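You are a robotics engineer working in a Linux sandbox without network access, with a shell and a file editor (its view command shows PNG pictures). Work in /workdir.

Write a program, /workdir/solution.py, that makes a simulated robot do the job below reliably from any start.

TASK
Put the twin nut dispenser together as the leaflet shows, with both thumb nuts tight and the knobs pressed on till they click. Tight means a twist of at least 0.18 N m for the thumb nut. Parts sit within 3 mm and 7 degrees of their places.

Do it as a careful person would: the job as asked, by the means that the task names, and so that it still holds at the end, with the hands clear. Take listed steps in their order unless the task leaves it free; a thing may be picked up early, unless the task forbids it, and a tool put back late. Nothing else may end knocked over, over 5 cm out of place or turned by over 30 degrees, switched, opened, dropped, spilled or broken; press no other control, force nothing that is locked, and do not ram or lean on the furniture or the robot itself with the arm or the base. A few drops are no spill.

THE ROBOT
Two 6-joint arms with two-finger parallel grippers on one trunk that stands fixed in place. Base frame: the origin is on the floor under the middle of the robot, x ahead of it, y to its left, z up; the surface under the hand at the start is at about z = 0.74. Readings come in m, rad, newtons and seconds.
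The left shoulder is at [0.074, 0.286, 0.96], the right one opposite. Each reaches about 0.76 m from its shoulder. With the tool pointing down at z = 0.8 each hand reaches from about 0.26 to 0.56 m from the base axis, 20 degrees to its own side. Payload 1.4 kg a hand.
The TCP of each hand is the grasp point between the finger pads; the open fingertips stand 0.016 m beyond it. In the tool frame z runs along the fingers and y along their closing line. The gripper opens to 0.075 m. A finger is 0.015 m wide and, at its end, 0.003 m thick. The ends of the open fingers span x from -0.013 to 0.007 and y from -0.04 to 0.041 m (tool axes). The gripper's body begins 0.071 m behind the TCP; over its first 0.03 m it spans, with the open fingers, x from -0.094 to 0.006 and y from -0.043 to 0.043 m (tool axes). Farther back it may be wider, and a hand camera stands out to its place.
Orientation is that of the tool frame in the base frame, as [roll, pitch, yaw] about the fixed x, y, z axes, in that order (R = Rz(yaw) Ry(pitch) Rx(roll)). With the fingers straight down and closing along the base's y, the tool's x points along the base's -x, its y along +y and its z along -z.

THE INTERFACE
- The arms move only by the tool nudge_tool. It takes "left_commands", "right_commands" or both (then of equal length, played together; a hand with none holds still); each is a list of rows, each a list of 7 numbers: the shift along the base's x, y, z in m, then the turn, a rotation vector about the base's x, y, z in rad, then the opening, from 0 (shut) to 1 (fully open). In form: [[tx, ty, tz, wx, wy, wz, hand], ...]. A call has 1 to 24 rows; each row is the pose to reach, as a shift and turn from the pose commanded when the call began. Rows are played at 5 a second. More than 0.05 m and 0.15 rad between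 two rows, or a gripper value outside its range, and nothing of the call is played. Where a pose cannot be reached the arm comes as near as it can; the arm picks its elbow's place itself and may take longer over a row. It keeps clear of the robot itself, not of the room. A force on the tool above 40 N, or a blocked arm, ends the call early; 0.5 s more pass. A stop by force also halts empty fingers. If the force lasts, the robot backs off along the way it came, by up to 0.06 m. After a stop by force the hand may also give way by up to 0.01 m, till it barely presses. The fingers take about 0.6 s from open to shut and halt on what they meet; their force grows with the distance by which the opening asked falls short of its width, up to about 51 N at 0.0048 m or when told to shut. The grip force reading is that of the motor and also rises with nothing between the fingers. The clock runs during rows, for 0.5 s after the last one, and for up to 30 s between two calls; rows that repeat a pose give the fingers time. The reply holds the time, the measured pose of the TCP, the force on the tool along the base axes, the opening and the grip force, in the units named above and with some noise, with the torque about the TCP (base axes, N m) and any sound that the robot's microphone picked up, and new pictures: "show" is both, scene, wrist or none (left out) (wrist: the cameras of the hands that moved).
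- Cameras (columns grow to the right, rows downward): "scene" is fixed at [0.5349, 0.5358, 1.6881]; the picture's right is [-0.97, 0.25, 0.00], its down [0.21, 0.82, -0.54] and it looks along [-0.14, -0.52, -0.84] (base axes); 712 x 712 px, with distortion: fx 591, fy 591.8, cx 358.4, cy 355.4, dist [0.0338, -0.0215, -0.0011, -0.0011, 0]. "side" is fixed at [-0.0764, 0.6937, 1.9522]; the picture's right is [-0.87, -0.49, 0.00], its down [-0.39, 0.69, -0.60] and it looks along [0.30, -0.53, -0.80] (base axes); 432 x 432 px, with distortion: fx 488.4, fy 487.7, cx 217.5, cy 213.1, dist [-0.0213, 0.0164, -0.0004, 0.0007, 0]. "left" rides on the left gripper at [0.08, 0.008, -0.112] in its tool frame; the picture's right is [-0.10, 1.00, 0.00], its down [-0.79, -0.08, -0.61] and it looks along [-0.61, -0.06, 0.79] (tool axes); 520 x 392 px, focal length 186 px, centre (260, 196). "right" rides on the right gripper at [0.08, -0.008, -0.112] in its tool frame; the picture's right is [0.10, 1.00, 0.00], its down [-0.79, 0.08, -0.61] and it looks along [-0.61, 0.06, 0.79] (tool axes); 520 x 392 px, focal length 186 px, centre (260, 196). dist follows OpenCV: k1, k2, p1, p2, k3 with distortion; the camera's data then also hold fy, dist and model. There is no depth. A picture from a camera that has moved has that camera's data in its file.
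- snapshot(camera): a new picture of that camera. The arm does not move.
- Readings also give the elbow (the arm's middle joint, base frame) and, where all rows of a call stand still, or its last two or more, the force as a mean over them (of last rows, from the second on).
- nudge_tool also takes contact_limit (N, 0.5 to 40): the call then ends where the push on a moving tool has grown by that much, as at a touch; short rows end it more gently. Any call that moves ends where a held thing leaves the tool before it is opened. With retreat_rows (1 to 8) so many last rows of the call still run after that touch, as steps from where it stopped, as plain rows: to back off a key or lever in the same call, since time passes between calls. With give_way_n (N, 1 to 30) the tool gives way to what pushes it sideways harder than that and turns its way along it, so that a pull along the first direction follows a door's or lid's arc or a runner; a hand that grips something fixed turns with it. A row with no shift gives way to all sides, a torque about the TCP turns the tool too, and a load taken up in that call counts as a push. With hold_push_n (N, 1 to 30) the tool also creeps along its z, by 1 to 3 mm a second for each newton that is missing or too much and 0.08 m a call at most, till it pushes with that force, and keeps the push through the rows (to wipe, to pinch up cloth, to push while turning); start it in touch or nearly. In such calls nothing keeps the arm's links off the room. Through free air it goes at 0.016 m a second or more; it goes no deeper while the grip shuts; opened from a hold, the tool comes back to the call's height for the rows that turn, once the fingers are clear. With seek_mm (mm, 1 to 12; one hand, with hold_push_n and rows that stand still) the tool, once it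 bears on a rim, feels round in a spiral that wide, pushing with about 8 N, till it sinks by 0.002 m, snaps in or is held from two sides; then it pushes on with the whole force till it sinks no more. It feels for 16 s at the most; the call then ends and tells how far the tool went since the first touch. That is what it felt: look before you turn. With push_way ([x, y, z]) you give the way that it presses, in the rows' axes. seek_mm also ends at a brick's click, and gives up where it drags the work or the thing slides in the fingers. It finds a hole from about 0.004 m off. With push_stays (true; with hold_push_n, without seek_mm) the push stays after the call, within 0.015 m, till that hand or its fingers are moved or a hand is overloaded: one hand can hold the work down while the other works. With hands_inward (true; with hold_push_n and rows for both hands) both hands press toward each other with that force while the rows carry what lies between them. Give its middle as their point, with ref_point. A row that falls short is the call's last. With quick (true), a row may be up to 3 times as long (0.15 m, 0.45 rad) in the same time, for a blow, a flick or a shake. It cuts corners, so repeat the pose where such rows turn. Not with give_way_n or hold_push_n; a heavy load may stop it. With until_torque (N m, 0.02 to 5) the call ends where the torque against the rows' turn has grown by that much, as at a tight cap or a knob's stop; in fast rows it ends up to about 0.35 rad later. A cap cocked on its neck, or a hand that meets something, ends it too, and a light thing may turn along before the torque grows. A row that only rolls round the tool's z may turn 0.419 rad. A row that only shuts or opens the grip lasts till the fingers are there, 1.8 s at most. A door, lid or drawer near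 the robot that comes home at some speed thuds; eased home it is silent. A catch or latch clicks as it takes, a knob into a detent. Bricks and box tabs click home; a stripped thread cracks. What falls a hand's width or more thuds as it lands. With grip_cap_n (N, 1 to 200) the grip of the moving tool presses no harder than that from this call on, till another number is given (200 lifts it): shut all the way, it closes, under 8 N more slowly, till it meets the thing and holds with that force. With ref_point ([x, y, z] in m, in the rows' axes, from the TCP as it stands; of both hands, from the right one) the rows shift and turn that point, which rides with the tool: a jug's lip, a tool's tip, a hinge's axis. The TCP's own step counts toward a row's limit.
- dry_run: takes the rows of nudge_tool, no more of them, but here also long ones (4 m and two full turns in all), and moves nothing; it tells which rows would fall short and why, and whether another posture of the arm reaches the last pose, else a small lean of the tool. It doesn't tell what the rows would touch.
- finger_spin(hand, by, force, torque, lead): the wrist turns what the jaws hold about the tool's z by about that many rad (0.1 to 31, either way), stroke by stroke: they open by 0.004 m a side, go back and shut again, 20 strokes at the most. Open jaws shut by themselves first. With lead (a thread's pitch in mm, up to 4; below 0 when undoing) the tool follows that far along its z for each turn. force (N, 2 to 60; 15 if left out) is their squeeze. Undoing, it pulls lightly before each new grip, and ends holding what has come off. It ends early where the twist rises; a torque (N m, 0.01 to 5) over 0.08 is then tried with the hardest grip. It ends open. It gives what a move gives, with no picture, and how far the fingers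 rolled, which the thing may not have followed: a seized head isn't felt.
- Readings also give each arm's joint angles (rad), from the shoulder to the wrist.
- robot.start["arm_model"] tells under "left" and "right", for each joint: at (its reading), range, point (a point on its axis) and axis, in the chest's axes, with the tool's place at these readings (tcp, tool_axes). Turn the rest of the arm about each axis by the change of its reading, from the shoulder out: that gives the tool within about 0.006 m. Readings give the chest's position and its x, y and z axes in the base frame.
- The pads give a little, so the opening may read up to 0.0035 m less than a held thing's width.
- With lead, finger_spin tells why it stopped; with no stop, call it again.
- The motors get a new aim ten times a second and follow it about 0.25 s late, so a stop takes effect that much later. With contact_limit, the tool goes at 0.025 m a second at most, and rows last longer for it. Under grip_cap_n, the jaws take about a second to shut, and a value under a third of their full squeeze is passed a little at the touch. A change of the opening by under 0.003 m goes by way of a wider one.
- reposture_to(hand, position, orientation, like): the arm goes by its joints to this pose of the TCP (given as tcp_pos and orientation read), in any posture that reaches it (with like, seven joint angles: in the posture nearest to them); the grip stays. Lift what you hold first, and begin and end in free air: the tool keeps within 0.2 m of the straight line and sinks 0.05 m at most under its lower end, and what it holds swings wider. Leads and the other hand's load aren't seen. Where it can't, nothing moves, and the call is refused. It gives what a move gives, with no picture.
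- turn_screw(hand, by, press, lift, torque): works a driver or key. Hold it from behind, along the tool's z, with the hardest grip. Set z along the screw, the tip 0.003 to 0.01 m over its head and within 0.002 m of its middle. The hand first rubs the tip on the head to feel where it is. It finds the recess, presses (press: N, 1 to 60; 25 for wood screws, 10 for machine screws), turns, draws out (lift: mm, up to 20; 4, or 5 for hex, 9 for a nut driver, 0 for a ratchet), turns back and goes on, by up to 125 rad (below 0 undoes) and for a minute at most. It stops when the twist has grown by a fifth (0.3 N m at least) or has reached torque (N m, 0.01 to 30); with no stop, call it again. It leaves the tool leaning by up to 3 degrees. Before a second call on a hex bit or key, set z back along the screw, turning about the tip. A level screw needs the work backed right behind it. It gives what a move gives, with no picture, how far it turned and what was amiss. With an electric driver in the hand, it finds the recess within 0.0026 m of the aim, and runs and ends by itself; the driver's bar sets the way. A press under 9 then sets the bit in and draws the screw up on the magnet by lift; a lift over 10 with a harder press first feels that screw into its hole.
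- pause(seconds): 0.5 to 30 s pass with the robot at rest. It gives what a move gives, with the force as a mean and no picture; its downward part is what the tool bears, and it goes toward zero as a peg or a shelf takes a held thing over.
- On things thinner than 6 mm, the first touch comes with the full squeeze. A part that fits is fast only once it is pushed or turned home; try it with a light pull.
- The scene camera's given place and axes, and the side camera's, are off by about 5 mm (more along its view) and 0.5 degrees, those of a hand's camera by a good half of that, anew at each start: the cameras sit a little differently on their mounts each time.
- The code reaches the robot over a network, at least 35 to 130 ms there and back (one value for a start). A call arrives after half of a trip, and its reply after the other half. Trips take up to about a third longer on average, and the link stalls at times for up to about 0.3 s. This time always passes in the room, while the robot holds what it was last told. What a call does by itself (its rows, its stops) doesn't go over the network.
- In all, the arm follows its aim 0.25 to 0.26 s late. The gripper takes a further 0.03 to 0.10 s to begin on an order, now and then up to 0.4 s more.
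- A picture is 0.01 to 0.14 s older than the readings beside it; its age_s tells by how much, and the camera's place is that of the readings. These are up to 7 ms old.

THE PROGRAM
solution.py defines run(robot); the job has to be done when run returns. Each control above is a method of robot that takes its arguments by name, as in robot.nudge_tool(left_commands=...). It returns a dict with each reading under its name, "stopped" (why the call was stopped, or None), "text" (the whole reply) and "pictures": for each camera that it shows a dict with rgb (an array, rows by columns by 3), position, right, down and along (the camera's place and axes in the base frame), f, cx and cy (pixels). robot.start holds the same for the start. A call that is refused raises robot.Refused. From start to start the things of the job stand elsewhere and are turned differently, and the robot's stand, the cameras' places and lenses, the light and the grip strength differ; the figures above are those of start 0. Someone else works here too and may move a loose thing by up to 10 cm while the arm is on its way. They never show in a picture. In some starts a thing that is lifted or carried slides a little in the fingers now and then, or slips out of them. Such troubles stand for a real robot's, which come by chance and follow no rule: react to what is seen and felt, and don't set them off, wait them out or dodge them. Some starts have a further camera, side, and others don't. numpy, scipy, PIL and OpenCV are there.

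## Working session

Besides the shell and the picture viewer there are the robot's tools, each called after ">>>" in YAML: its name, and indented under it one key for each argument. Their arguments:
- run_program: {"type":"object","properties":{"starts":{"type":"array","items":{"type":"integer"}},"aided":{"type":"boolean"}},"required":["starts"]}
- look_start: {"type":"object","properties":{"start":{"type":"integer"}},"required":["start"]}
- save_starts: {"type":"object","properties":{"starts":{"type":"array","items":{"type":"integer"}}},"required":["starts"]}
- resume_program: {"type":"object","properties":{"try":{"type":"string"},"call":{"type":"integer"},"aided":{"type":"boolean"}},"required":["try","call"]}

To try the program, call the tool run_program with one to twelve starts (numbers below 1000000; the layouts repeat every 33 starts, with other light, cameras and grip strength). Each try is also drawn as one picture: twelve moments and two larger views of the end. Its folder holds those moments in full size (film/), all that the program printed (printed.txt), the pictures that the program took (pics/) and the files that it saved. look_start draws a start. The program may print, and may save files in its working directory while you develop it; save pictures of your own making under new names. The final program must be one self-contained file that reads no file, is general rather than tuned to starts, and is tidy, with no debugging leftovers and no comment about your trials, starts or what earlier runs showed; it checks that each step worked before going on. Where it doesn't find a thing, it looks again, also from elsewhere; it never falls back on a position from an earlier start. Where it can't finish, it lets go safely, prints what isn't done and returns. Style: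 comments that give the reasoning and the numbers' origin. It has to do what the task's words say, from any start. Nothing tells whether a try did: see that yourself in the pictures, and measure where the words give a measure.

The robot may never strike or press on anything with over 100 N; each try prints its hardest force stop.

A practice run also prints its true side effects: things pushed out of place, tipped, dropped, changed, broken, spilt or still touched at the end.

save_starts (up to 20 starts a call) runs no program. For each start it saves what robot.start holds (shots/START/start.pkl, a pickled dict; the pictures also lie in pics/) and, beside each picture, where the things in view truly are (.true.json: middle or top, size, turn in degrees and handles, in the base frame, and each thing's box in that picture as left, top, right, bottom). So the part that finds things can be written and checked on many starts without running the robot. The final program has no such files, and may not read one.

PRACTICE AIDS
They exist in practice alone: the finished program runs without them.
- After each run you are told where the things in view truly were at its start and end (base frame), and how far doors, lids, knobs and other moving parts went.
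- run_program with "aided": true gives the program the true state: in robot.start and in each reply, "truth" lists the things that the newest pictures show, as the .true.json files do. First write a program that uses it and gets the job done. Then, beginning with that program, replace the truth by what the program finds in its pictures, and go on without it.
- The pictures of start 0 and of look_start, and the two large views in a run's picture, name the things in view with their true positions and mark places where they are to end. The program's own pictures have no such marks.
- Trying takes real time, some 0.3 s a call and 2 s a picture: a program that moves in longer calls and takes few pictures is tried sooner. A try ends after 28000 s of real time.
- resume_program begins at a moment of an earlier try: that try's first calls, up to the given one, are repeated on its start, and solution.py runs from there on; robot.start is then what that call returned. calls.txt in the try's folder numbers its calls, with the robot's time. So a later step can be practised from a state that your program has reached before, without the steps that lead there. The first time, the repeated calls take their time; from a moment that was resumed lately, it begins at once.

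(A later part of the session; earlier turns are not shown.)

```bash
cd /workdir && cat src/70_hands.py
```

```text
# ------------------------------------------------------------------ taking and placing parts

# For each part: the squeeze (N); how near (mm, along its x and y) it is brought to its seat before it is let in,
# which is a little under half of what the seat and its chamfers catch; and the rounds of feeling for the seat,
# which are few where that is loose itself.
HANDLING = {STAND: (200,), CUP: (15, 1.0, 1.0, 3), PLATE: (38, 0.8, 0.8, 4), NUT: (30, 0.7, 0.7, 6),
            HOUSING: (25, 1.1, 1.1, 6), WHEEL: (18, 1.4, 0.8, 3), KNOB: (38, 0.8, 0.8, 3), HOPPER: (25, 1.1, 1.1, 4),
            **dict.fromkeys(LIDS, (25, 1.2, 1.2, 3)), **dict.fromkeys(TICKETS, (10, 0.7, 0.9, 4))}
GAP = 4 * MM


class Hands(Eyes):
    def approach(self, arm, body, grip):
        """Brings the open fingers round a part, having seen from just above it that it is still there."""
        def above(margin):
            T = body.pose() @ grip.T
            top = apply(body.pose(), body.kind.mesh.points)[:, 2].max()
            return shifted(T, (max(top - apply(T, (0, 0, 0.016))[2], 0) + margin) * EZ)

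        self.use(arm)
        expected, lost = body.middle(), self.world.missing()
        self.travel(arm, above(0.025), grip.opening, show="wrist")
        quality = self.look(arm.name, body).get(body, 1)
        if quality < 0.4 and not body.parent:
            body.trust = 0
            body.refuted.append(expected)
        elif quality < 0.25 and body.kind not in TICKETS:
            self.world.mislay(body)
        if self.world.missing() != lost:
            self.world.discover(self.view, 0.55)
            raise Trouble("something has been moved")
        if self.world.review(self.view, body) or norm(body.middle() - expected) > 0.02:
            raise Trouble("the %s lies otherwise than it seemed" % body.kind.name)
        self.line(arm, above(0.008), body.pose() @ grip.T)
        self.steer(arm, body.pose() @ grip.T, np.eye(4), spread((2, 3, 1.8), 3), tries=3)
        if norm((body.pose() @ grip.T - arm.pose())[:3, 3]) > 8 * MM:
            self.withdraw(arm)
            arm.astray = True
            raise Trouble("the fingers do not get round the " + body.kind.name)

    def shut(self, arm, body, grip, harder=0):
        self.fingers(arm, 0, grip_cap_n=HANDLING[body.kind][0] + harder)
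        if abs(arm.width - grip.width) > min(4 * MM, 0.6 * grip.width):
            self.world.stir(body)
            raise Trouble("the fingers missed the " + body.kind.name)

    def pick(self, arm, body, grip):
        self.approach(arm, body, grip)
        self.shut(arm, body, grip)
        body.source = body.parent and Seat(body.kind, body.parent, body.local, 10)
        self.world.take(arm, body, grip)
        self.line(arm, shifted(arm.pose(), 0.035 * (body.source.pose()[:3, 2] if body.source else EZ)), show="wrist")
        self.watch(arm, 0.2)

    def watch(self, arm, slide, *others):
        """Looks at the held part, which may have slid a little."""
        self.world.stir(arm.held, slide)
        return self.look(arm.name, arm.held, *others).get(arm.held, 1)

    def let_go(self, arm, opening):
        """Opens the fingers once the arm has stopped pushing."""
        arm.held, arm.load = None, np.zeros(6)
        self.play(arm, [arm.q + arm.sag] * 2, [0, opening])

    def put_down(self, arm, pose):
        body = arm.held
        self.travel(arm, shifted(pose, 0.025 * EZ) @ inverse(body.local), show="wrist")
        self.watch(arm, 0.3)
        self.line(arm, shifted(pose, -3 * MM * EZ) @ inverse(body.local), speed=0.25, free=False)
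        place = shifted(pose, (body.pose() - pose)[:3, 3] * (1, 1, 0))
        self.let_go(arm, arm.grip.ajar)
        self.world.lay(body, place, 3, 3)
        body.trust = self.world.SURE
        self.withdraw(arm, show="wrist")
        if self.look(arm.name, body).get(body, 1) < 0.4:
            self.world.mislay(body)

    def draw(self, arm, body, pose, drag):
        """Sets the hopper in the hand over a body, at this pose, and draws the body over the table with it."""
        hopper, expected = arm.held, body.middle()
        self.travel(arm, shifted(pose, 0.035 * EZ) @ inverse(hopper.local), show="wrist")
        self.watch(arm, 0.3, body)
        pose = shifted(pose, (body.middle() - expected) * (1, 1, 0))
        for shift in 0.028 * EZ, *np.linspace(0 * drag, drag, 2 + int(norm(drag) / 0.04)):
            self.line(arm, shifted(pose, shift) @ inverse(hopper.local), speed=0.3)
            self.steer(arm, shifted(pose, shift), hopper.local, spread((3, 3, 2), 3), tries=2)
        # The body trails at the hopper's wall.
        self.world.lay(body, shifted(body.pose(), drag * (1 - 0.015 / norm(drag))), 12, 0)
        self.line(arm, shifted(arm.pose(), 0.045 * EZ))

    @staticmethod
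    def aim(arm, seat, height):
        """The tool's pose that holds its part this far out of the seat."""
        return seat.pose() @ frame(height * EZ) @ inverse(arm.held.local)

    @staticmethod
    def stroke(arm):
        """The joints' turns that take the held part a metre along its z. A joint that moves stops a little off its
        aim and spoils what it has been steered to, so as few take part as keep the stroke fairly straight.
        Upward, the shoulder does it alone."""
        pose = arm.held.pose()
        J, weights = arm.steering(pose), np.array([1, 1, 30, 0.05, 0.05, 0.05])

        def plan(joints):
            A = J[:, joints] * weights[:, None]
            turn = np.linalg.solve(A.T @ A + 1e-4 * np.eye(len(joints)), A[2]) @ np.eye(6)[joints]
            turn /= (J @ turn)[2]
            scatter = (J[:2] - np.outer(J[:2] @ turn, J[2]))[:, joints] * SCATTER[joints]
            return norm(np.r_[scatter.ravel(), 2 * MM * J[:2] @ turn, 0.3 * MM * J[3:5] @ turn]), turn

        return min(map(plan, [[1]] if pose[2, 2] > 0.7 else SUBSETS), key=lambda entry: entry[0])[1]

    def line_up(self, arm, seat, stroke, aside):
        """Brings the held part to just before its seat, by eye, and gives the point that it is aimed at. One camera
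        judges distance worst, so after a miss the part is brought aside (mm) along the line of sight."""
        kind = seat.kind
        x, y = HANDLING[kind][1:3]
        size = kind.radius / MM
        slack = spread((x, y, 1.8), np.array([min(1.5 / size, 0.035)] * 2 + [1.2 * y / size if kind.period else 0.3]) / DEG)
        sight = apply(inverse(seat.pose()), self.world.cameras[arm.name].pose()[:3, 3]) * (1, 1, 0)
        mouth = frame(seat.entry * EZ + aside * MM * sight / norm(sight))
        self.line(arm, self.aim(arm, seat, seat.entry + GAP + 2 * MM), speed=0.3)
        self.steer(arm, seat.pose() @ mouth, arm.held.local, 2 * slack, stroke, GAP, 2)
        for _ in range(3):
            self.watch(arm, 0.12, seat.parent)
            if self.steer(arm, seat.pose() @ mouth, arm.held.local, slack, stroke, GAP, 6) < 4 * MM:
                break
        return mouth[:2, 3]

    def rub(self, arm, seat, aim, depth, rounds, push=2.5):
        """Drags the held part round the aim in a widening spiral, with a light push (N), till it has sunk to this depth.
        After 6 rounds the spiral is 4 mm wide. A part with corners is also twisted to and fro."""
        J, stroke, t = arm.steering(arm.held.pose()), self.stroke(arm), np.arange(10 * rounds)[:, None]
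        give = J / STIFFNESS
        turns = np.linalg.solve(give[:3] @ J[:3].T, give[:3])[:2]
        size, out, ahead = 0.15 + t / 70, np.c_[np.cos(0.8 * t), np.sin(0.8 * t)], np.c_[-np.sin(0.8 * t), np.cos(0.8 * t)]
        path = arm.q + (4 * MM * size * out + aim - seat.offset(arm.held)[:2]) @ turns
        # The commands lead by the joints' friction and the rim's. Joints that stand still are made ready to go down.
        lead = np.clip(2 * ahead @ turns - 0.6 * np.sign(stroke) * (abs(stroke) > 0.7), -1, 1) * arm.band * (0.7 + 0.6 * size)
        loads = 0.6 * push * size * ahead @ give[:2] - push * give[2] + 0.2 * np.sin(1.9 * t) * give[5] * (seat.kind.period > 0)
        for commands in np.split(path + arm.sag + lead + loads, rounds):
            if seat.offset(arm.held)[2] > depth:
                self.play(arm, commands)
        return seat.offset(arm.held)[2] <= depth

    def enter(self, arm, seat, stroke, aim):
        """Lets the part into the mouth of its seat, and feels for it if the part comes down on the rim."""
        self.follow(arm, [arm.q + stroke * (seat.entry - seat.offset(arm.held)[2] - 6 * MM)], 0.12, free=False)
        depth = max(seat.entry - 3.5 * MM, seat.offset(arm.held)[2] - 3 * MM)
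        return self.rub(arm, seat, aim, depth, HANDLING[seat.kind][3])

    def sink(self, arm, seat):
        """Takes a part that has entered to the bottom of its seat."""
        for shake in False, True:
            if shake:
                self.rub(arm, seat, (0, 0), MM, 2, 3.5)
            self.line(arm, self.aim(arm, seat, -3 * MM), speed=0.25, free=False, show="wrist")
            quality = self.watch(arm, 0.3, seat.parent)
            offset = seat.offset(arm.held)
            if offset[2] < 3 * MM:
                break
        # What is this far in and upright will drop the rest of the way.
        return (offset[2] < max(3 * MM, seat.entry - 0.014) and norm(offset[:2]) < 4.5 * MM
                and seat.tilt(arm.held) < 12 * DEG and quality > 0.35)

    def press(self, arm, seat, aim):
        """Slides a knob along its shaft and presses till it clicks; from about 9 N on the stand would tip.
        The wheel has 3 mm of play behind it, so a knob that stops far short of that has met the shaft's end."""
        home = self.aim(arm, seat, -3 * MM)
        self.line(arm, home, speed=0.15, free=False)
        if not self.rub(arm, seat, aim, 2 * MM, HANDLING[KNOB][3]):
            return False
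        # The knob only takes when it is square to the shaft, so it is rocked (degrees) as the push (N) grows.
        for push, *rock in (1.5, 0, 0), (3, 0, 0), (3, 3, 0), (3, -3, 0), (3, 0, 3), (3, 0, -3), (5, 0, 0):
            if "snap" in self.heard:
                break
            # The shaft is 26 mm over the plate and its end 69 mm before the housing's back edge, so a level push
            # would tip the housing. It has to slope down by more than that ratio.
            J, up = arm.steering(arm.held.pose())[:3], seat.pose()[2, :3]
            arm.load = -push * (EZ + 0.5 * up) @ J / STIFFNESS
            goal = home @ arm.held.local @ turned(np.r_[rock, 0] * DEG) @ inverse(arm.held.local)
            self.line(arm, goal, speed=0.15, free=False)
        arm.load = np.zeros(6)
        return "snap" in self.heard

    def insert(self, arm, seat):
        body, arm.target, self.heard = arm.held, seat, ""
        self.travel(arm, self.aim(arm, seat, seat.entry + HOVER), show="wrist")
        self.watch(arm, 0.25, seat.parent)
        for aside in 0, 1.5, -1.5, 0, 3, -3:
            if not self.world.stand.trust:
                raise Trouble("the stand has been moved")
            stroke = self.stroke(arm)
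            aim = self.line_up(arm, seat, stroke, aside)
            if self.enter(arm, seat, stroke, aim) and (self.press(arm, seat, aim) if seat.kind is KNOB else self.sink(arm, seat)):
                break
            out = seat.entry + 0.012 - seat.offset(body)[2]
            self.line(arm, shifted(arm.pose(), out * seat.pose()[:3, 2]), speed=0.3, show="wrist")
            self.world.stir(seat.parent, 0.2)
            self.watch(arm, 0.6, seat.parent)
        else:
            raise Trouble("the %s does not go in" % seat.kind.name)
        self.leave(arm, seat)

    def leave(self, arm, seat):
        """Lets go of a part at its seat, and sees that it sits there."""
        body, loose = arm.held, (2, 8, 2) if seat.kind is WHEEL else 2
        self.let_go(arm, arm.grip.ajar)
        body.parent, body.local = seat.parent, seat.local
        self.world.belief.forget(body, spread(1.5, loose))
        self.withdraw(arm, show="both")
        quality = self.look(arm.name, body).get(body, 1)
        afar = self.look("scene").get(body, 0)
        offset = seat.offset(body)
        if quality < 0.3 and afar < 0.3:
            self.world.mislay(body)
            raise Trouble("the %s is not in its seat" % body.kind.name)
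        askew = offset[2] > 3.5 * MM or norm(offset[:2]) > 4.5 * MM or seat.tilt(body) > 7 * DEG
        if askew and quality > 0.6 and seat.kind is not KNOB:
            raise Trouble("the %s sits askew" % body.kind.name)
        self.world.belief.impose(body, seat.pose(), spread((1.2, 1.2, 0.4), np.multiply(loose, (0.5, 0.7, 1))), seat.pose())

    def sweep(self, nut):
        """The arm, grip and stretch of yaws that turn a nut the farthest in one stroke, clockwise from above."""
        best, yaws = (0.5,), -np.arange(48) * 15 * DEG
        for arm in self.world.arms.values():
            room = Room(self.world, arm, [nut], other_arm=False)
            for grip in GRIPS[NUT]:
                poses = nut.pose() @ hinge(2, yaws) @ grip.T
                costs = np.tile(posture_cost(room, poses[:24], [0 * EZ, 0.035 * EZ], grip.opening), 2)
                onward = (costs[1:] < 2.5) & (abs(np.diff(arm.solve(poses)[0], axis=0)).max(1) < 0.5)
                for first in np.flatnonzero(costs[:24] < 2.5):
                    steps = np.argmin(np.r_[onward[first:first + 14], False])
                    worth = steps - grip.tilt / 12 - costs[first:first + steps + 1].mean()
                    if steps > 1 and worth + 9 > best[0]:
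                        best = worth + 9, arm, grip, yaws[first], steps * 15 * DEG
        if len(best) == 1:
            raise Trouble("no room to turn the thumb nut")
        return best[1:]

    def swing(self, arm, nut, grip, start, end, speed, rise=0.0):
        """Commands that take the tool round a nut from one yaw to another, in an arch that rises so high."""
        turns = hinge(2, np.linspace(start, end, 15))
        turns[1:-1, 2, 3] = rise
        path = self.paced(arm, arm.solve(nut.pose() @ turns @ grip.T)[0], speed)
        return self.led(arm, [*path, path[-1]])

    def tighten(self, nut, bottom):
        """Screws a nut down its 6 turns of 1 mm, till the twist is 0.25 N m more than the joints' friction shows.
        The pads slip on its knurl at 0.2 to 0.6 N m, which is too little to turn the stand or strip the thread.

        Slipping pads soon roll off the nut, so the last turns go bit by bit, and the twist is read after each."""
        arm, grip, first, span = self.sweep(nut)
        self.world.belief.attach(nut, nut.parent, nut.pose() @ hinge(2, first))
        self.approach(arm, nut, grip)
        left, twists, slips = bottom.offset(nut)[2] / MM, [], 0
        # In an arm that is stretched out, fast joints read as a large force.
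        pace = 1 - 0.25 * ramp(grip.tilt, 24, 42)
        while True:
            # After a slip, the pads press harder and stop at another place of the knurl.
            self.shut(arm, nut, grip, 3 * min(slips, 3))
            near, width = slips or left - span / (2 * np.pi) < 0.5, arm.width
            yaws = np.linspace((20, 28, 13)[slips % 3] * DEG, span, int(span / (45 * DEG)) + 1) if near else [span]
            for start, end in zip([0, *yaws], yaws):
                self.play(arm, self.swing(arm, nut, grip, -start, -end, 1.6 if near else 2.1), quick=True)
                left -= (end - start) / (2 * np.pi)
                twists.append(self.reply[arm.name + "_moment"][2])
                if twists[-1] > 0.19 or arm.width < width - 1.8 * MM:
                    slips += 1
                    break
            nut.local[2, 3] = bottom.local[2, 3] + max(left, 0) * MM
            tight = twists[-1] > 0.25 + np.clip(np.median(twists), 0.06, 0.11)
            if tight or left < -2.5 or slips > 15:
                break
            self.play(arm, [arm.command, *self.swing(arm, nut, grip, -end, 0, 2.7 * pace, 4 * MM)], grip.opening, quick=True)
            self.steer(arm, nut.pose() @ grip.T, np.eye(4), spread((2.5, 3, 2.2), 4), tries=2)
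        self.let_go(arm, grip.opening)
        self.world.stir(self.world.stand, 0.15)
        self.world.belief.loosen(nut, spread((0, 0, 2), 0))
        self.withdraw(arm, show="both")
        self.look(arm.name, self.world.stand)
        return tight

    def grasp_for(self, poses):
        """The arm and grip that can follow the stand through the most of these poses, and through how many."""
        stand, best = self.world.stand, (-np.inf, None, None, 0)
        for arm in self.world.arms.values():
            room = Room(self.world, arm, [b for b in self.world.bodies if b.root() is stand], other_arm=False)
            for grip in GRIPS[STAND]:
                costs = posture_cost(room, poses @ grip.T, [0 * EZ, 0.045 * EZ], grip.opening)
                smooth = abs(np.diff(arm.solve(poses @ grip.T)[0], axis=0)).max(1) < 0.4
                count = np.argmin(np.r_[(costs < 2) & np.r_[True, smooth], False])
                if count > 1 and count - abs(grip.tilt) / 6 - costs[:count].mean() > best[0]:
                    best = count - abs(grip.tilt) / 6 - costs[:count].mean(), arm, grip, count
        if not best[1]:
            raise Trouble("no grip can turn the stand")
        return best[1:]

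    def twirl(self, poses):
        """Slides the stand through as many of these poses as one grip allows. It weighs over 2 kg, too much to carry,
        so the hand takes 12 N of that off the table and leads by the friction that is left."""
        stand, flat = self.world.stand, [0, 1, 5]
        arm, grip, count = self.grasp_for(poses)
        self.approach(arm, stand, grip)
        self.shut(arm, stand, grip)
        hold = inverse(stand.pose()) @ arm.pose()
        wrench = np.array([0, 0, 12, 0, 0, np.sign(difference(poses[1], poses[0])[5])], float)
        for piece in np.array_split(poses[1:count], count // 2):
            path, J = arm.solve(piece @ hold)[0], arm.steering(frame(stand.pose()[:3, 3]))
            arm.load = wrench @ J / STIFFNESS
            self.follow(arm, path, 0.6, free=False)
            wrench[flat] += 0.6 * np.linalg.solve(J[flat] / STIFFNESS @ J[flat].T, J[flat] @ (path[-1] - arm.q))
            pose = arm.pose() @ inverse(hold)
            self.world.lay(stand, planar(*pose[:2, 3], TABLE, yaw_of(pose)), 6, 5)
        self.play(arm, np.linspace(arm.command, arm.q + arm.sag, 5))
        self.let_go(arm, grip.opening)
        self.withdraw(arm, show="both")
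        self.look(arm.name, stand)
        self.look("scene", stand)
```

```bash
cd /workdir && cat src/80_job.py src/40_world.py
```

```text
# ------------------------------------------------------------------ the job

# The radius that the stand sweeps as it turns.
SWEPT = 0.152


class Job(Hands):
    def __init__(self, robot):
        super().__init__(robot, World(robot.start))
        # Holds that have been tried, parts that have been put down on the way, and those sought in vain.
        self.shunned, self.detours, self.sought = [], [], []
        self.tight, self.turns = [], 0

        def pair(kinds, x, y, z, entry):
            return [Seat(kind, self.world.stand, at(s * x, y, z), entry) for s, kind in zip((-1, 1), kinds)]

        # The seats, step by step as the leaflet has them. Left is at -x. A nut slides on as far as its thread.
        wheels, hoppers = pair([WHEEL] * 2, STATION, 0, 124.2, 31), pair([HOPPER] * 2, STATION, 0, 130, 8)
        self.steps = [
            pair([CUP] * 2, STATION, 0, DECK, 7),
            [Seat(PLATE, self.world.stand, at(0, 0, POST_TOP), STUD_TOP - POST_TOP)],
            pair([NUT] * 2, STUD, 0, STUD_TOP - 6, 6),
            pair([HOUSING] * 2, STATION, 0, PLATE_TOP - 23, 23),
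            wheels,
            [Seat(KNOB, seat, at(0, -32, 0) @ hinge(0, np.pi / 2), 12.7) for seat in wheels],
            hoppers,
            [Seat(kind, seat, at(0, 0, 100), 8) for kind, seat in zip((RED_LID, GREEN_LID), hoppers)],
            pair(TICKETS, STATION, -57, DECK, 10)]
        self.seats = sum(self.steps, [])
        # A ticket cannot be taken up from the table, so it changes hands in a slot or in the rack.
        self.pockets = self.steps[-1] + [Seat(b.kind, b.parent, b.local, 10) for b in self.world.kit if b.kind in TICKETS]

    def loose(self, *kinds):
        return [b for b in self.world.bodies if b.kind in kinds and all(seat.body is not b for seat in self.seats)]

    def lying(self):
        """The parts that are still on the table."""
        return [body for body in self.loose(*{seat.kind for seat in self.seats}) if not body.parent]

    def unfilled(self, steps):
        return [(seat.kind, seat.pose()) for seats in steps for seat in seats if not seat.body]

    def match(self, seats):
        """Plans for the parts and their seats, the best first: twins go where the two of them get most easily.
        The harder ticket goes first, while the other's slot is free to help."""
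        plans = {body: Carriage(self.world, body, self.shunned) for seat in seats for body in self.loose(seat.kind)}
        costs = {(body, seat): min(plans[body].direct(seat), 6 + 9 * np.isinf(plans[body].taking).all())
                 for seat in seats for body in self.loose(seat.kind)}

        def total(pair):
            others = sum(cost for (b, s), cost in costs.items() if b is not pair[0] and s is not pair[1])
            return (0.99 if pair[0].kind in TICKETS else 1.01) * costs[pair] + others

        return [(plans[body], seat) for body, seat in sorted(costs, key=total)]

    def fetch(self, body, arm, grip, here):
        self.world.belief.attach(body, body.parent, here)
        self.shunned.append((body, arm, grip))
        self.pick(arm, body, grip)

    def carry(self, body, arm, grip, here, there, seat):
        self.fetch(body, arm, grip, here)
        if seat.parent:
            seat.local = inverse(seat.parent.pose()) @ there
            self.insert(arm, seat)
        else:
            self.put_down(arm, there)

    def put_away(self, arm):
        """Empties a hand: a ticket goes back where it came from, anything else to the nearest good place."""
        body = arm.held
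        if body.kind in TICKETS and body.source:
            return self.insert(arm, body.source)
        plan = Carriage(self.world, body, grips=[arm.grip])
        k = plan.holds.index((arm, arm.grip))
        costs, poses = min(map(plan.costs, plan.stations(toppled=body.fallen)),
                           key=lambda table: table[0][k] + norm((table[1][k] - body.pose())[:3, 3]))
        self.put_down(arm, poses[k])

    def set_aside(self, body, taboo=None):
        """Takes a part to a free place, from which it can be fetched even when the dispenser is whole."""
        plan = Carriage(self.world, body, self.shunned).suppose(extra=self.unfilled(self.steps))
        stations = plan.stations(taboo)
        cost, *leg = plan.first_leg(stations) if stations and self.detours.count(body) < 3 else [np.inf]
        if np.isfinite(cost):
            self.carry(body, *leg)
            self.detours.append(body)
        return np.isfinite(cost)

    def foresee(self):
        """Sets aside a part that the growing dispenser would shut in. Tells whether there was one."""
        for k, seats in enumerate(self.steps):
            gone = self.loose(*{seat.kind for seat in sum(self.steps[:k], [])})
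            for body in self.loose(*{seat.kind for seat in seats}):
                if not body.parent and norm(body.middle() - self.world.stand.middle()) < 0.3:
                    plan = Carriage(self.world, body)
                    later = plan.suppose(gone, self.unfilled(self.steps[:k + 1])).ease(plan.place)
                    if later > max(2.5, plan.taking.min() + 1) and self.set_aside(body):
                        return True
        return False

    def unblock(self, plan, seat):
        """Sets aside a part that is in the hand's way to another one, or to its seat. Tells whether there was one."""
        for place in plan.place, seat:
            cost, point = plan.suppose().ease(place), place.pose()[:3, 3]
            for body in self.lying() if cost > 3.5 else ():
                if (body is not plan.body and norm(body.middle() - point) < 0.3
                        and plan.suppose([body]).ease(place) < min(cost, 12) - 2 and self.set_aside(body, (point, 0.2))):
                    return True
        plan.suppose()
        return False

    def rake(self, body):
        """One move toward getting at a low part that lies out of reach: an open hopper is set over it (over a lid's
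        handle) and draws it nearer. Tells whether there was a way."""
        world, plan, pose = self.world, Carriage(self.world, body), body.pose()
        foot = TABLE + (0.018 if body.kind in LIDS else 0.006)

        def passes(kind, start, drag):
            # The shapes are raised a little, so that the table does not count.
            points = apply(shifted(start, 0.008 * EZ), skin(kind))
            return plan.rooms[0].distance(points + np.linspace(0, 1, 12)[:, None, None] * drag).min() > 0.007

        drags = [length * T[:3, 0] for length in (0.07, 0.12, 0.17, 0.23) for T in hinge(2, np.arange(48) * 7.5 * DEG)]
        ends = sorted((plan.ease(Seat(body.kind, None, shifted(pose, drag * 0.85))) + 8 * norm(drag), k)
                      for k, drag in enumerate(drags) if passes(body.kind, pose, drag))
        hoods = [planar(*body.middle()[:2], foot, yaw) for yaw in np.arange(9) * 20 * DEG]
        goals = [Seat(HOPPER, None, hood, drag=drags[k]) for cost, k in ends if cost < 5 for hood in hoods
                 if passes(HOPPER, hood, drags[k])][:30]
        legs = [(hopper, *Carriage(world, hopper, self.shunned, GRIPS[HOPPER] + RAKE_GRIPS).first_leg(goals, 3))
                for hopper in self.lying() if hopper.kind is HOPPER and goals]
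        hopper, cost, arm, grip, here, there, seat = min(legs, key=lambda leg: leg[1], default=[np.inf] * 7)
        if np.isinf(cost):
            return False
        self.detours.append(body)
        if seat.drag is None:
            self.carry(hopper, arm, grip, here, there, seat)
        else:
            self.fetch(hopper, arm, grip, here)
            self.draw(arm, body, there, seat.drag)
            self.put_away(arm)
            body.trust = 0
        return True

    def gather(self):
        """Rakes in a part that hardly any grip reaches, even with the other loose parts gone. Tells whether it did."""
        for body in self.lying():
            if body.kind in (NUT, KNOB, *LIDS) and self.detours.count(body) < 5:
                plan = Carriage(self.world, body)
                if plan.taking.min() > 5.5 and plan.suppose(self.lying()).ease(plan.place) > 5.5 and self.rake(body):
                    return True
        return False

    def advance(self, seats):
        """Carries one part one leg of its way."""
        world = self.world
        # All that may be in the way is looked for, but only what is needed now has to be found.
        others = [body for body in world.missing() if body not in self.sought]
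        self.locate(others, needed=False)
        self.sought += [body for body in others if not body.trust]
        self.locate([world.stand] + [body for body in world.kit if body.kind in [seat.kind for seat in seats]])
        if self.foresee() or self.gather():
            return
        for plan, seat in self.match(seats):
            body = plan.body
            if self.unblock(plan, seat):
                return
            cost, *leg = plan.first_leg([seat], 3 + 2 * self.detours.count(body), self.pockets * (body.kind in TICKETS))
            if np.isfinite(cost):
                self.carry(body, *leg)
                if leg[-1] is seat:
                    seat.body = body
                else:
                    self.detours.append(body)
                return
        raise Trouble("no grip takes the %s to its place" % seats[0].kind.name)

    def face_front(self):
        """One move toward a stand that faces the robot: it turns round the nearest point that has room for that."""
        world = self.world
        self.turns += 1
        self.locate([world.stand])
        pose = world.stand.pose()
        turn, here = wrap(-np.pi / 2 - yaw_of(pose)), pose[:2, 3]
        grid = here + np.mgrid[-0.1:0.045:0.01, -0.08:0.085:0.01].reshape(2, -1).T
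        free = {b: KDTree(apply(b.pose(), skin(b.kind))[:, :2]).query(grid)[0] - SWEPT for b in world.bodies
                if not b.parent and b is not world.stand}
        cost = np.linalg.norm(grid - here, axis=1) / 0.03 + 30 * ramp(grid[:, 0] - world.table[0], 0.13, 0.08)
        # Far from the arms, a hand has to lean over and cannot turn far.
        cost += 6 * ramp(np.min([np.linalg.norm(grid - arm.foot[:2], axis=1) for arm in world.arms.values()], 0), 0.46, 0.6)
        cost += sum((30 if body.kind in SCENERY else 3) * ramp(room, 0.022, 0) for body, room in free.items())
        for body, room in free.items():
            if room[cost.argmin()] < 0.008 and body.kind not in SCENERY and self.set_aside(body, (grid[cost.argmin()], SWEPT + 0.02)):
                return
        turns = np.linspace(0, turn, 2 + int(abs(turn) / (8 * DEG)))
        places = here + np.outer(ramp(abs(turns), 0, 22 * DEG), grid[cost.argmin()] - here)
        self.twirl(np.array([planar(*place, TABLE, yaw_of(pose) + t) for place, t in zip(places, turns)]))

    def screw(self, seat):
        nut = seat.body
        bottom = Seat(NUT, seat.parent, shifted(seat.local, -6 * MM * EZ))
        self.locate([self.world.stand])
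        tight, height = self.tighten(nut, bottom), bottom.offset(nut)[2]
        if height > 4.5 * MM:
            seat.body = None
            raise Trouble("the thumb nut has not caught its thread")
        if not tight or height > 2.5 * MM:
            raise Trouble("the thumb nut is not tight")
        self.tight.append(seat)
        seat.local = bottom.local
        self.world.belief.impose(nut, bottom.pose(), spread(0.3, (0.5, 0.5, np.inf)), bottom.pose())

    def recover(self):
        """After a mishap: empties the hands and takes them clear."""
        for arm in self.world.arms.values():
            body, seat = arm.held, arm.target
            if body and not arm.holds() and seat and norm(seat.offset(body)[:2]) < 0.012:
                # It may have dropped into its seat; if so, it is taken from there and put in properly.
                self.leave(arm, seat)
            elif body and not arm.holds():
                arm.held = None
                self.world.mislay(body)
                self.fingers(arm, arm.grip.opening)
            elif not body and arm.opening == 0:
                self.let_go(arm, min(arm.width + 0.016, OPEN))
                self.withdraw(arm)
            if arm.astray:
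                self.travel(arm, polar(arm, *PARK))
                self.regain(arm)
            if arm.held:
                self.put_away(arm)
        for seat in self.seats:
            if seat.body and not seat.body.parent:
                seat.body = None

    def undone(self):
        return [seat for seat in self.seats if not seat.body or (seat.kind is NUT and seat not in self.tight)]

    def proceed(self):
        """Makes the next move in the leaflet's order."""
        undone = self.undone()
        seats = next([seat for seat in step if seat in undone] for step in self.steps if undone[0] in step)
        screwed = [seat for seat in seats if seat.body]
        # Knobs and tickets go on from the front, so the stand has to face the robot. The plate gives a hold
        # to turn it by until the housings cover it.
        askew = abs(wrap(yaw_of(self.world.stand.pose()) + np.pi / 2)) > (12 if self.turns else 45) * DEG
        if screwed:
            self.screw(screwed[0])
        elif seats[0].kind is HOUSING and len(seats) == 2 and askew and self.turns < 14:
            self.face_front()
        else:
            self.advance(seats)

    def assemble(self):
        """Goes on, clearing up after each mishap, for as long as that gets the work further."""
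        self.survey()
        least, patience, last = np.inf, 0, Trouble("the parts do not get to their places")
        while self.undone():
            if len(self.undone()) < least:
                least, patience = len(self.undone()), 30
            if patience <= 0:
                raise last
            try:
                self.recover()
                self.proceed()
                patience -= 1
            except Trouble as trouble:
                last, patience = trouble, patience - 3

    def finish(self):
        """Leaves the hands empty and clear of the work."""
        for _ in range(4):
            try:
                self.recover()
                return self.park(*self.world.arms.values())
            except Trouble as trouble:
                print("While clearing up: %s." % trouble)


def run(robot):
    cv2.setNumThreads(1)
    job = Job(robot)
    try:
        job.assemble()
        print("The dispenser is put together.")
    except Trouble as trouble:
        print("Not finished: %s. Still to do: %s." % (trouble, ", ".join(seat.kind.name for seat in job.undone())))
    job.finish()


# ------------------------------------------------------------------ the robot's picture of the room

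# Large things first: what they explain of a picture is not mistaken for a smaller one.
KIT = [STAND, LEAFLET, PLATE, RED_LID, GREEN_LID, HOUSING, HOUSING, WHEEL, WHEEL, HOPPER, HOPPER, RACK, CUP, CUP,
       KNOB, KNOB, NUT, NUT]
# These run along the table, to within so many degrees.
FACING = {LEAFLET: 0, STAND: 49, RACK: 49}
# These are modelled only well enough to keep clear of them.
SCENERY = LEAFLET, RACK


class World:
    LOST, SURE = 0.22, 0.62

    def __init__(self, start):
        self.belief = Belief()
        self.arms = {name: self.belief.add(Arm(name, start), Arm.PRIOR) for name in ("left", "right")}
        for arm in self.arms.values():
            self.drift(arm, np.inf)
        self.cameras, self.woods, self.table = {}, {}, None
        self.kit = [self.belief.add(Body(kind, np.eye(4)), np.zeros(6)) for kind in KIT]
        self.stand, self.rack = self.of(STAND)[0], self.of(RACK)[0]
        for kind, x in (GREEN_TICKET, -43), (RED_TICKET, 43):
            self.kit.append(self.belief.add(Body(kind, at(x, 0, 8), self.rack), spread((3, 1, 0.3), (2, 0.2, 1.5))))

    @property
    def bodies(self):
        """Those whose place is known."""
        return [body for body in self.kit if body.root().trust]

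    def of(self, kind):
        return [body for body in self.kit if body.kind is kind]

    def missing(self, trust=0):
        return [body for body in self.kit if not body.parent and body.trust <= trust]

    def drift(self, arm, way):
        """After the tool has gone this way (m), less is known of its wobble."""
        kept = np.exp(-way / 0.15)
        slot = slice(arm.slot.start + 15, arm.slot.stop)
        P = self.belief.P
        P[slot] *= kept
        P[:, slot] *= kept
        P[slot, slot] += np.diag(Arm.WOBBLE ** 2 * (1 - kept ** 2))
        arm.errors[15:] *= kept

    def read(self, reply):
        for arm in self.arms.values():
            before = arm.told
            arm.read(reply)
            step = difference(arm.told, before)
            self.drift(arm, norm(step[:3]) + 0.2 * norm(step[3:]))

    def lay(self, body, pose, shift, turn):
        """The body lies on the table at about this pose (mm, degrees)."""
        body.parent, body.local = None, pose
        self.belief.forget(body, spread((shift, shift, 0.2), (0.1, 0.1, turn)), frame(body.middle()))

    def mislay(self, body):
        """The body has fallen, somewhere near its last place."""
        self.lay(body, planar(*body.middle()[:2], TABLE + body.kind.rest, 0), 30, 0)
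        body.trust, body.fallen = 0, True

    def take(self, arm, body, grip):
        """The body is between the pads now, and has squared itself to them."""
        tool = arm.pose()
        self.belief.attach(body, arm, body.pose())
        self.belief.loosen(body, spread((0.5, 5, 0.3), (4, 1, 8)), tool)
        self.belief.impose(body, tool @ inverse(grip.T), spread((np.inf, 0.8, np.inf), (1, np.inf, 1)), tool)
        arm.held, arm.grip, arm.target = body, grip, None

    def stir(self, body, size=1.0):
        """The body may have slid: between the pads, in its seat or on the table."""
        if isinstance(body.parent, Arm):
            # It slides where its weight or a seat pushes it, and swings about the line between the pads.
            pinch = body.parent.pose() @ PINCH
            self.belief.loosen(body, size * spread(0.5, (2, 9, 2)), pinch)
            self.belief.loosen(body, np.sqrt(size) * spread((0, 0, 5), 0), frame(pinch[:3, 3]))
            self.belief.loosen(body, size * spread((0, 0, 2), 0))
        elif body.parent:
            self.belief.loosen(body, size * spread(3.5, 4))
        else:
            turn = min(10, 0.4 / body.kind.radius)
            self.belief.loosen(body, size * spread((8, 8, 0), (0, 0, turn)), frame(body.middle()))

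    def view(self, name, picture):
        view, arm = View(picture), self.arms.get(name)
        if name not in self.cameras:
            # How far the cameras sit from their told places is given with the robot's description.
            mount = Node(inverse(arm.told) @ view.T, arm) if arm else Node(view.T)
            self.cameras[name] = self.belief.add(mount, spread(2.7, 0.3) if arm else spread((5, 5, 9), 0.5))
        view.camera = self.cameras[name]
        view.T = view.camera.pose()
        view.blockers = [TRUNK_SHAPE] + [shape for other in self.arms.values() for shape in other.shapes(other is arm)]
        wood = view.wood_colour()
        if wood is not None:
            self.woods[name] = wood
        view.classify(self.woods.get(name, np.array([165, 153, 122])))
        return view

    def fit(self, view, fingers=False):
        """Fits the bodies to a view. Gives, for each that it should show, how well it bears the body out and how
        much that counts."""
        shown = [body for body in self.bodies if self.in_view(view, body)]
        fitted, blockers = [body for body in shown if body.kind not in SCENERY], view.blockers
        if fingers:
            meshes = [kind.mesh for kind in FINGERS]
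            view.blockers = [s for s in blockers if s[0] not in meshes or norm(s[1][:3, 3] - view.T[:3, 3]) > 0.17]
            fitted += view.camera.parent.fingers()
        fit = Fit(self.belief, view, fitted, [body for body in shown if body not in fitted])
        view.blockers, seen, weight = blockers, {}, {}
        for body in [body for body in shown if body in fit.support]:
            colour, visible = colours(view, body.kind, body.pose(), [b.shape() for b in shown if b is not body])
            if visible > 0.25:
                seen[body] = fit.support[body] * ramp(colour, 0.1, 0.45)
                weight[body] = 0.6 * ramp(visible, 0.3, 0.8) * ramp(fit.length[body], 0, 120)
        return seen, weight

    def absorb(self, name, picture, watched=(), fingers=False):
        """Takes in a picture. The watched bodies are sought farther off if they do not fit where they were."""
        view = self.view(name, picture)
        seen, weight = self.fit(view, fingers)
        arm = self.arms.get(name)
        slid = [body for body in watched if seen.get(body, 1) < (max(0.6, arm.fitted - 0.12) if arm and body is arm.held else 0.6)]
        for body in slid:
            self.stir(body)
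        if slid:
            seen, weight = self.fit(view, fingers)
        if arm:
            arm.fitted = seen.get(arm.held, 0)
        # A picture that fits nothing may be at fault itself.
        if any(quality > Fit.GOOD and body.root() is not view.camera.root() for body, quality in seen.items()):
            for body in seen:
                judged = self.rack if body.parent is self.rack else body
                if judged.trust and not judged.parent:
                    judged.trust += weight[body] * (seen[body] - judged.trust) * (1 if judged is body else 0.5)
                    judged.trust *= judged.trust > self.LOST
        return view, seen

    @staticmethod
    def in_view(view, body):
        local = apply(inverse(view.T), body.middle())
        size = view.f * body.kind.radius / max(local[2], 0.02)
        return local[2] > -body.kind.radius and size > 6 and view.inside(view.pixels(local), -1.5 * size - 15)

    def with_load(self, body):
        """One shape for a body and all that it carries."""
        parts = [(b.kind, inverse(body.pose()) @ b.pose()) for b in self.kit if b.root() is body]
        if len(parts) == 1:
            return body.kind
        return Kind(body.kind.name, [placed(solid, frame(T[:3, 3] / MM, T[:3, :3])) for kind, T in parts for solid in kind.solids])

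    def refit(self, view, bodies):
        fitted = [body for body in self.bodies if body.root() in bodies and body.kind not in SCENERY]
        if fitted:
            Fit(self.belief, view, fitted, [body for body in self.bodies if body not in fitted])

    def review(self, view, body):
        """Corrects a bare body on the table if a close view shows that it lies otherwise. Tells whether it did."""
        if body.parent or self.with_load(body) is not body.kind or not (body.fallen or body.kind.name in RIVALS):
            return False
        search = Search(view, self.table, [b.shape() for b in self.bodies if b is not body])
        if body.fallen:
            region = np.repeat(body.middle()[:2], 2) + np.tile((-0.03, 0.03), 2)
            quality, pose = search.find(body.kind, region, rests(body.kind, True), most=5)
            wrong = quality > max(Fit.GOOD, search.check(body.kind, body.pose())[0] + 0.06)
        else:
            quality, pose = search.settle(body.kind, body.pose())
            wrong = quality > Fit.GOOD and norm(difference(pose, body.pose())[3:]) > 1
        if wrong:
            self.lay(body, pose, 3, 3)
            self.refit(view, [body])
        return wrong

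    def discover(self, view, least):
        """Places the missing bodies that fit the view at least so well, and doubtful ones that fit better elsewhere."""
        if self.table is None:
            self.table = view.table()
        search, found = None, []
        for body in self.missing(self.SURE):
            if body is not self.stand and not self.stand.trust:
                break
            if body.trust and body.kind in (STAND, LEAFLET):
                continue
            search = search or Search(view, self.table, [b.shape() for b in self.bodies])
            kind, region, limit = self.with_load(body), self.table.copy(), FACING.get(body.kind)
            yaws = None if limit is None else (np.arange(-limit, limit + 1, 7) - 90) * DEG
            (x, y), ways = self.stand.pose()[:2, 3], rests(body.kind, body.fallen)
            if kind is LEAFLET:
                # It stands behind the stand. Its white is that of the wall, so only the wood round it places it.
                quality, pose = Search(view, (-9, 9, -9, 9), search.known).find(
                    kind, (x + 0.06, x + 0.25, y - 0.25, y + 0.25), ways, yaws, most=1)
            else:
                # Farther along the table lies somebody else's work.
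                region[2:] = np.clip(region[2:], y - 0.7, y + 0.7) if self.stand.trust else region[2:]
                quality, pose = search.find(kind, region, ways, yaws, refuted=body.refuted)
            # These three have colours and sizes that nothing else has.
            quality = np.sqrt(quality) if body.kind in FACING else quality
            if quality > max(least, body.trust + 0.2):
                self.lay(body, pose, 12, 6 if kind.period or body.fallen else 0)
                body.trust = quality
                found.append(body)
                search.explain([(kind.mesh, pose)])
        self.refit(view, found)
```

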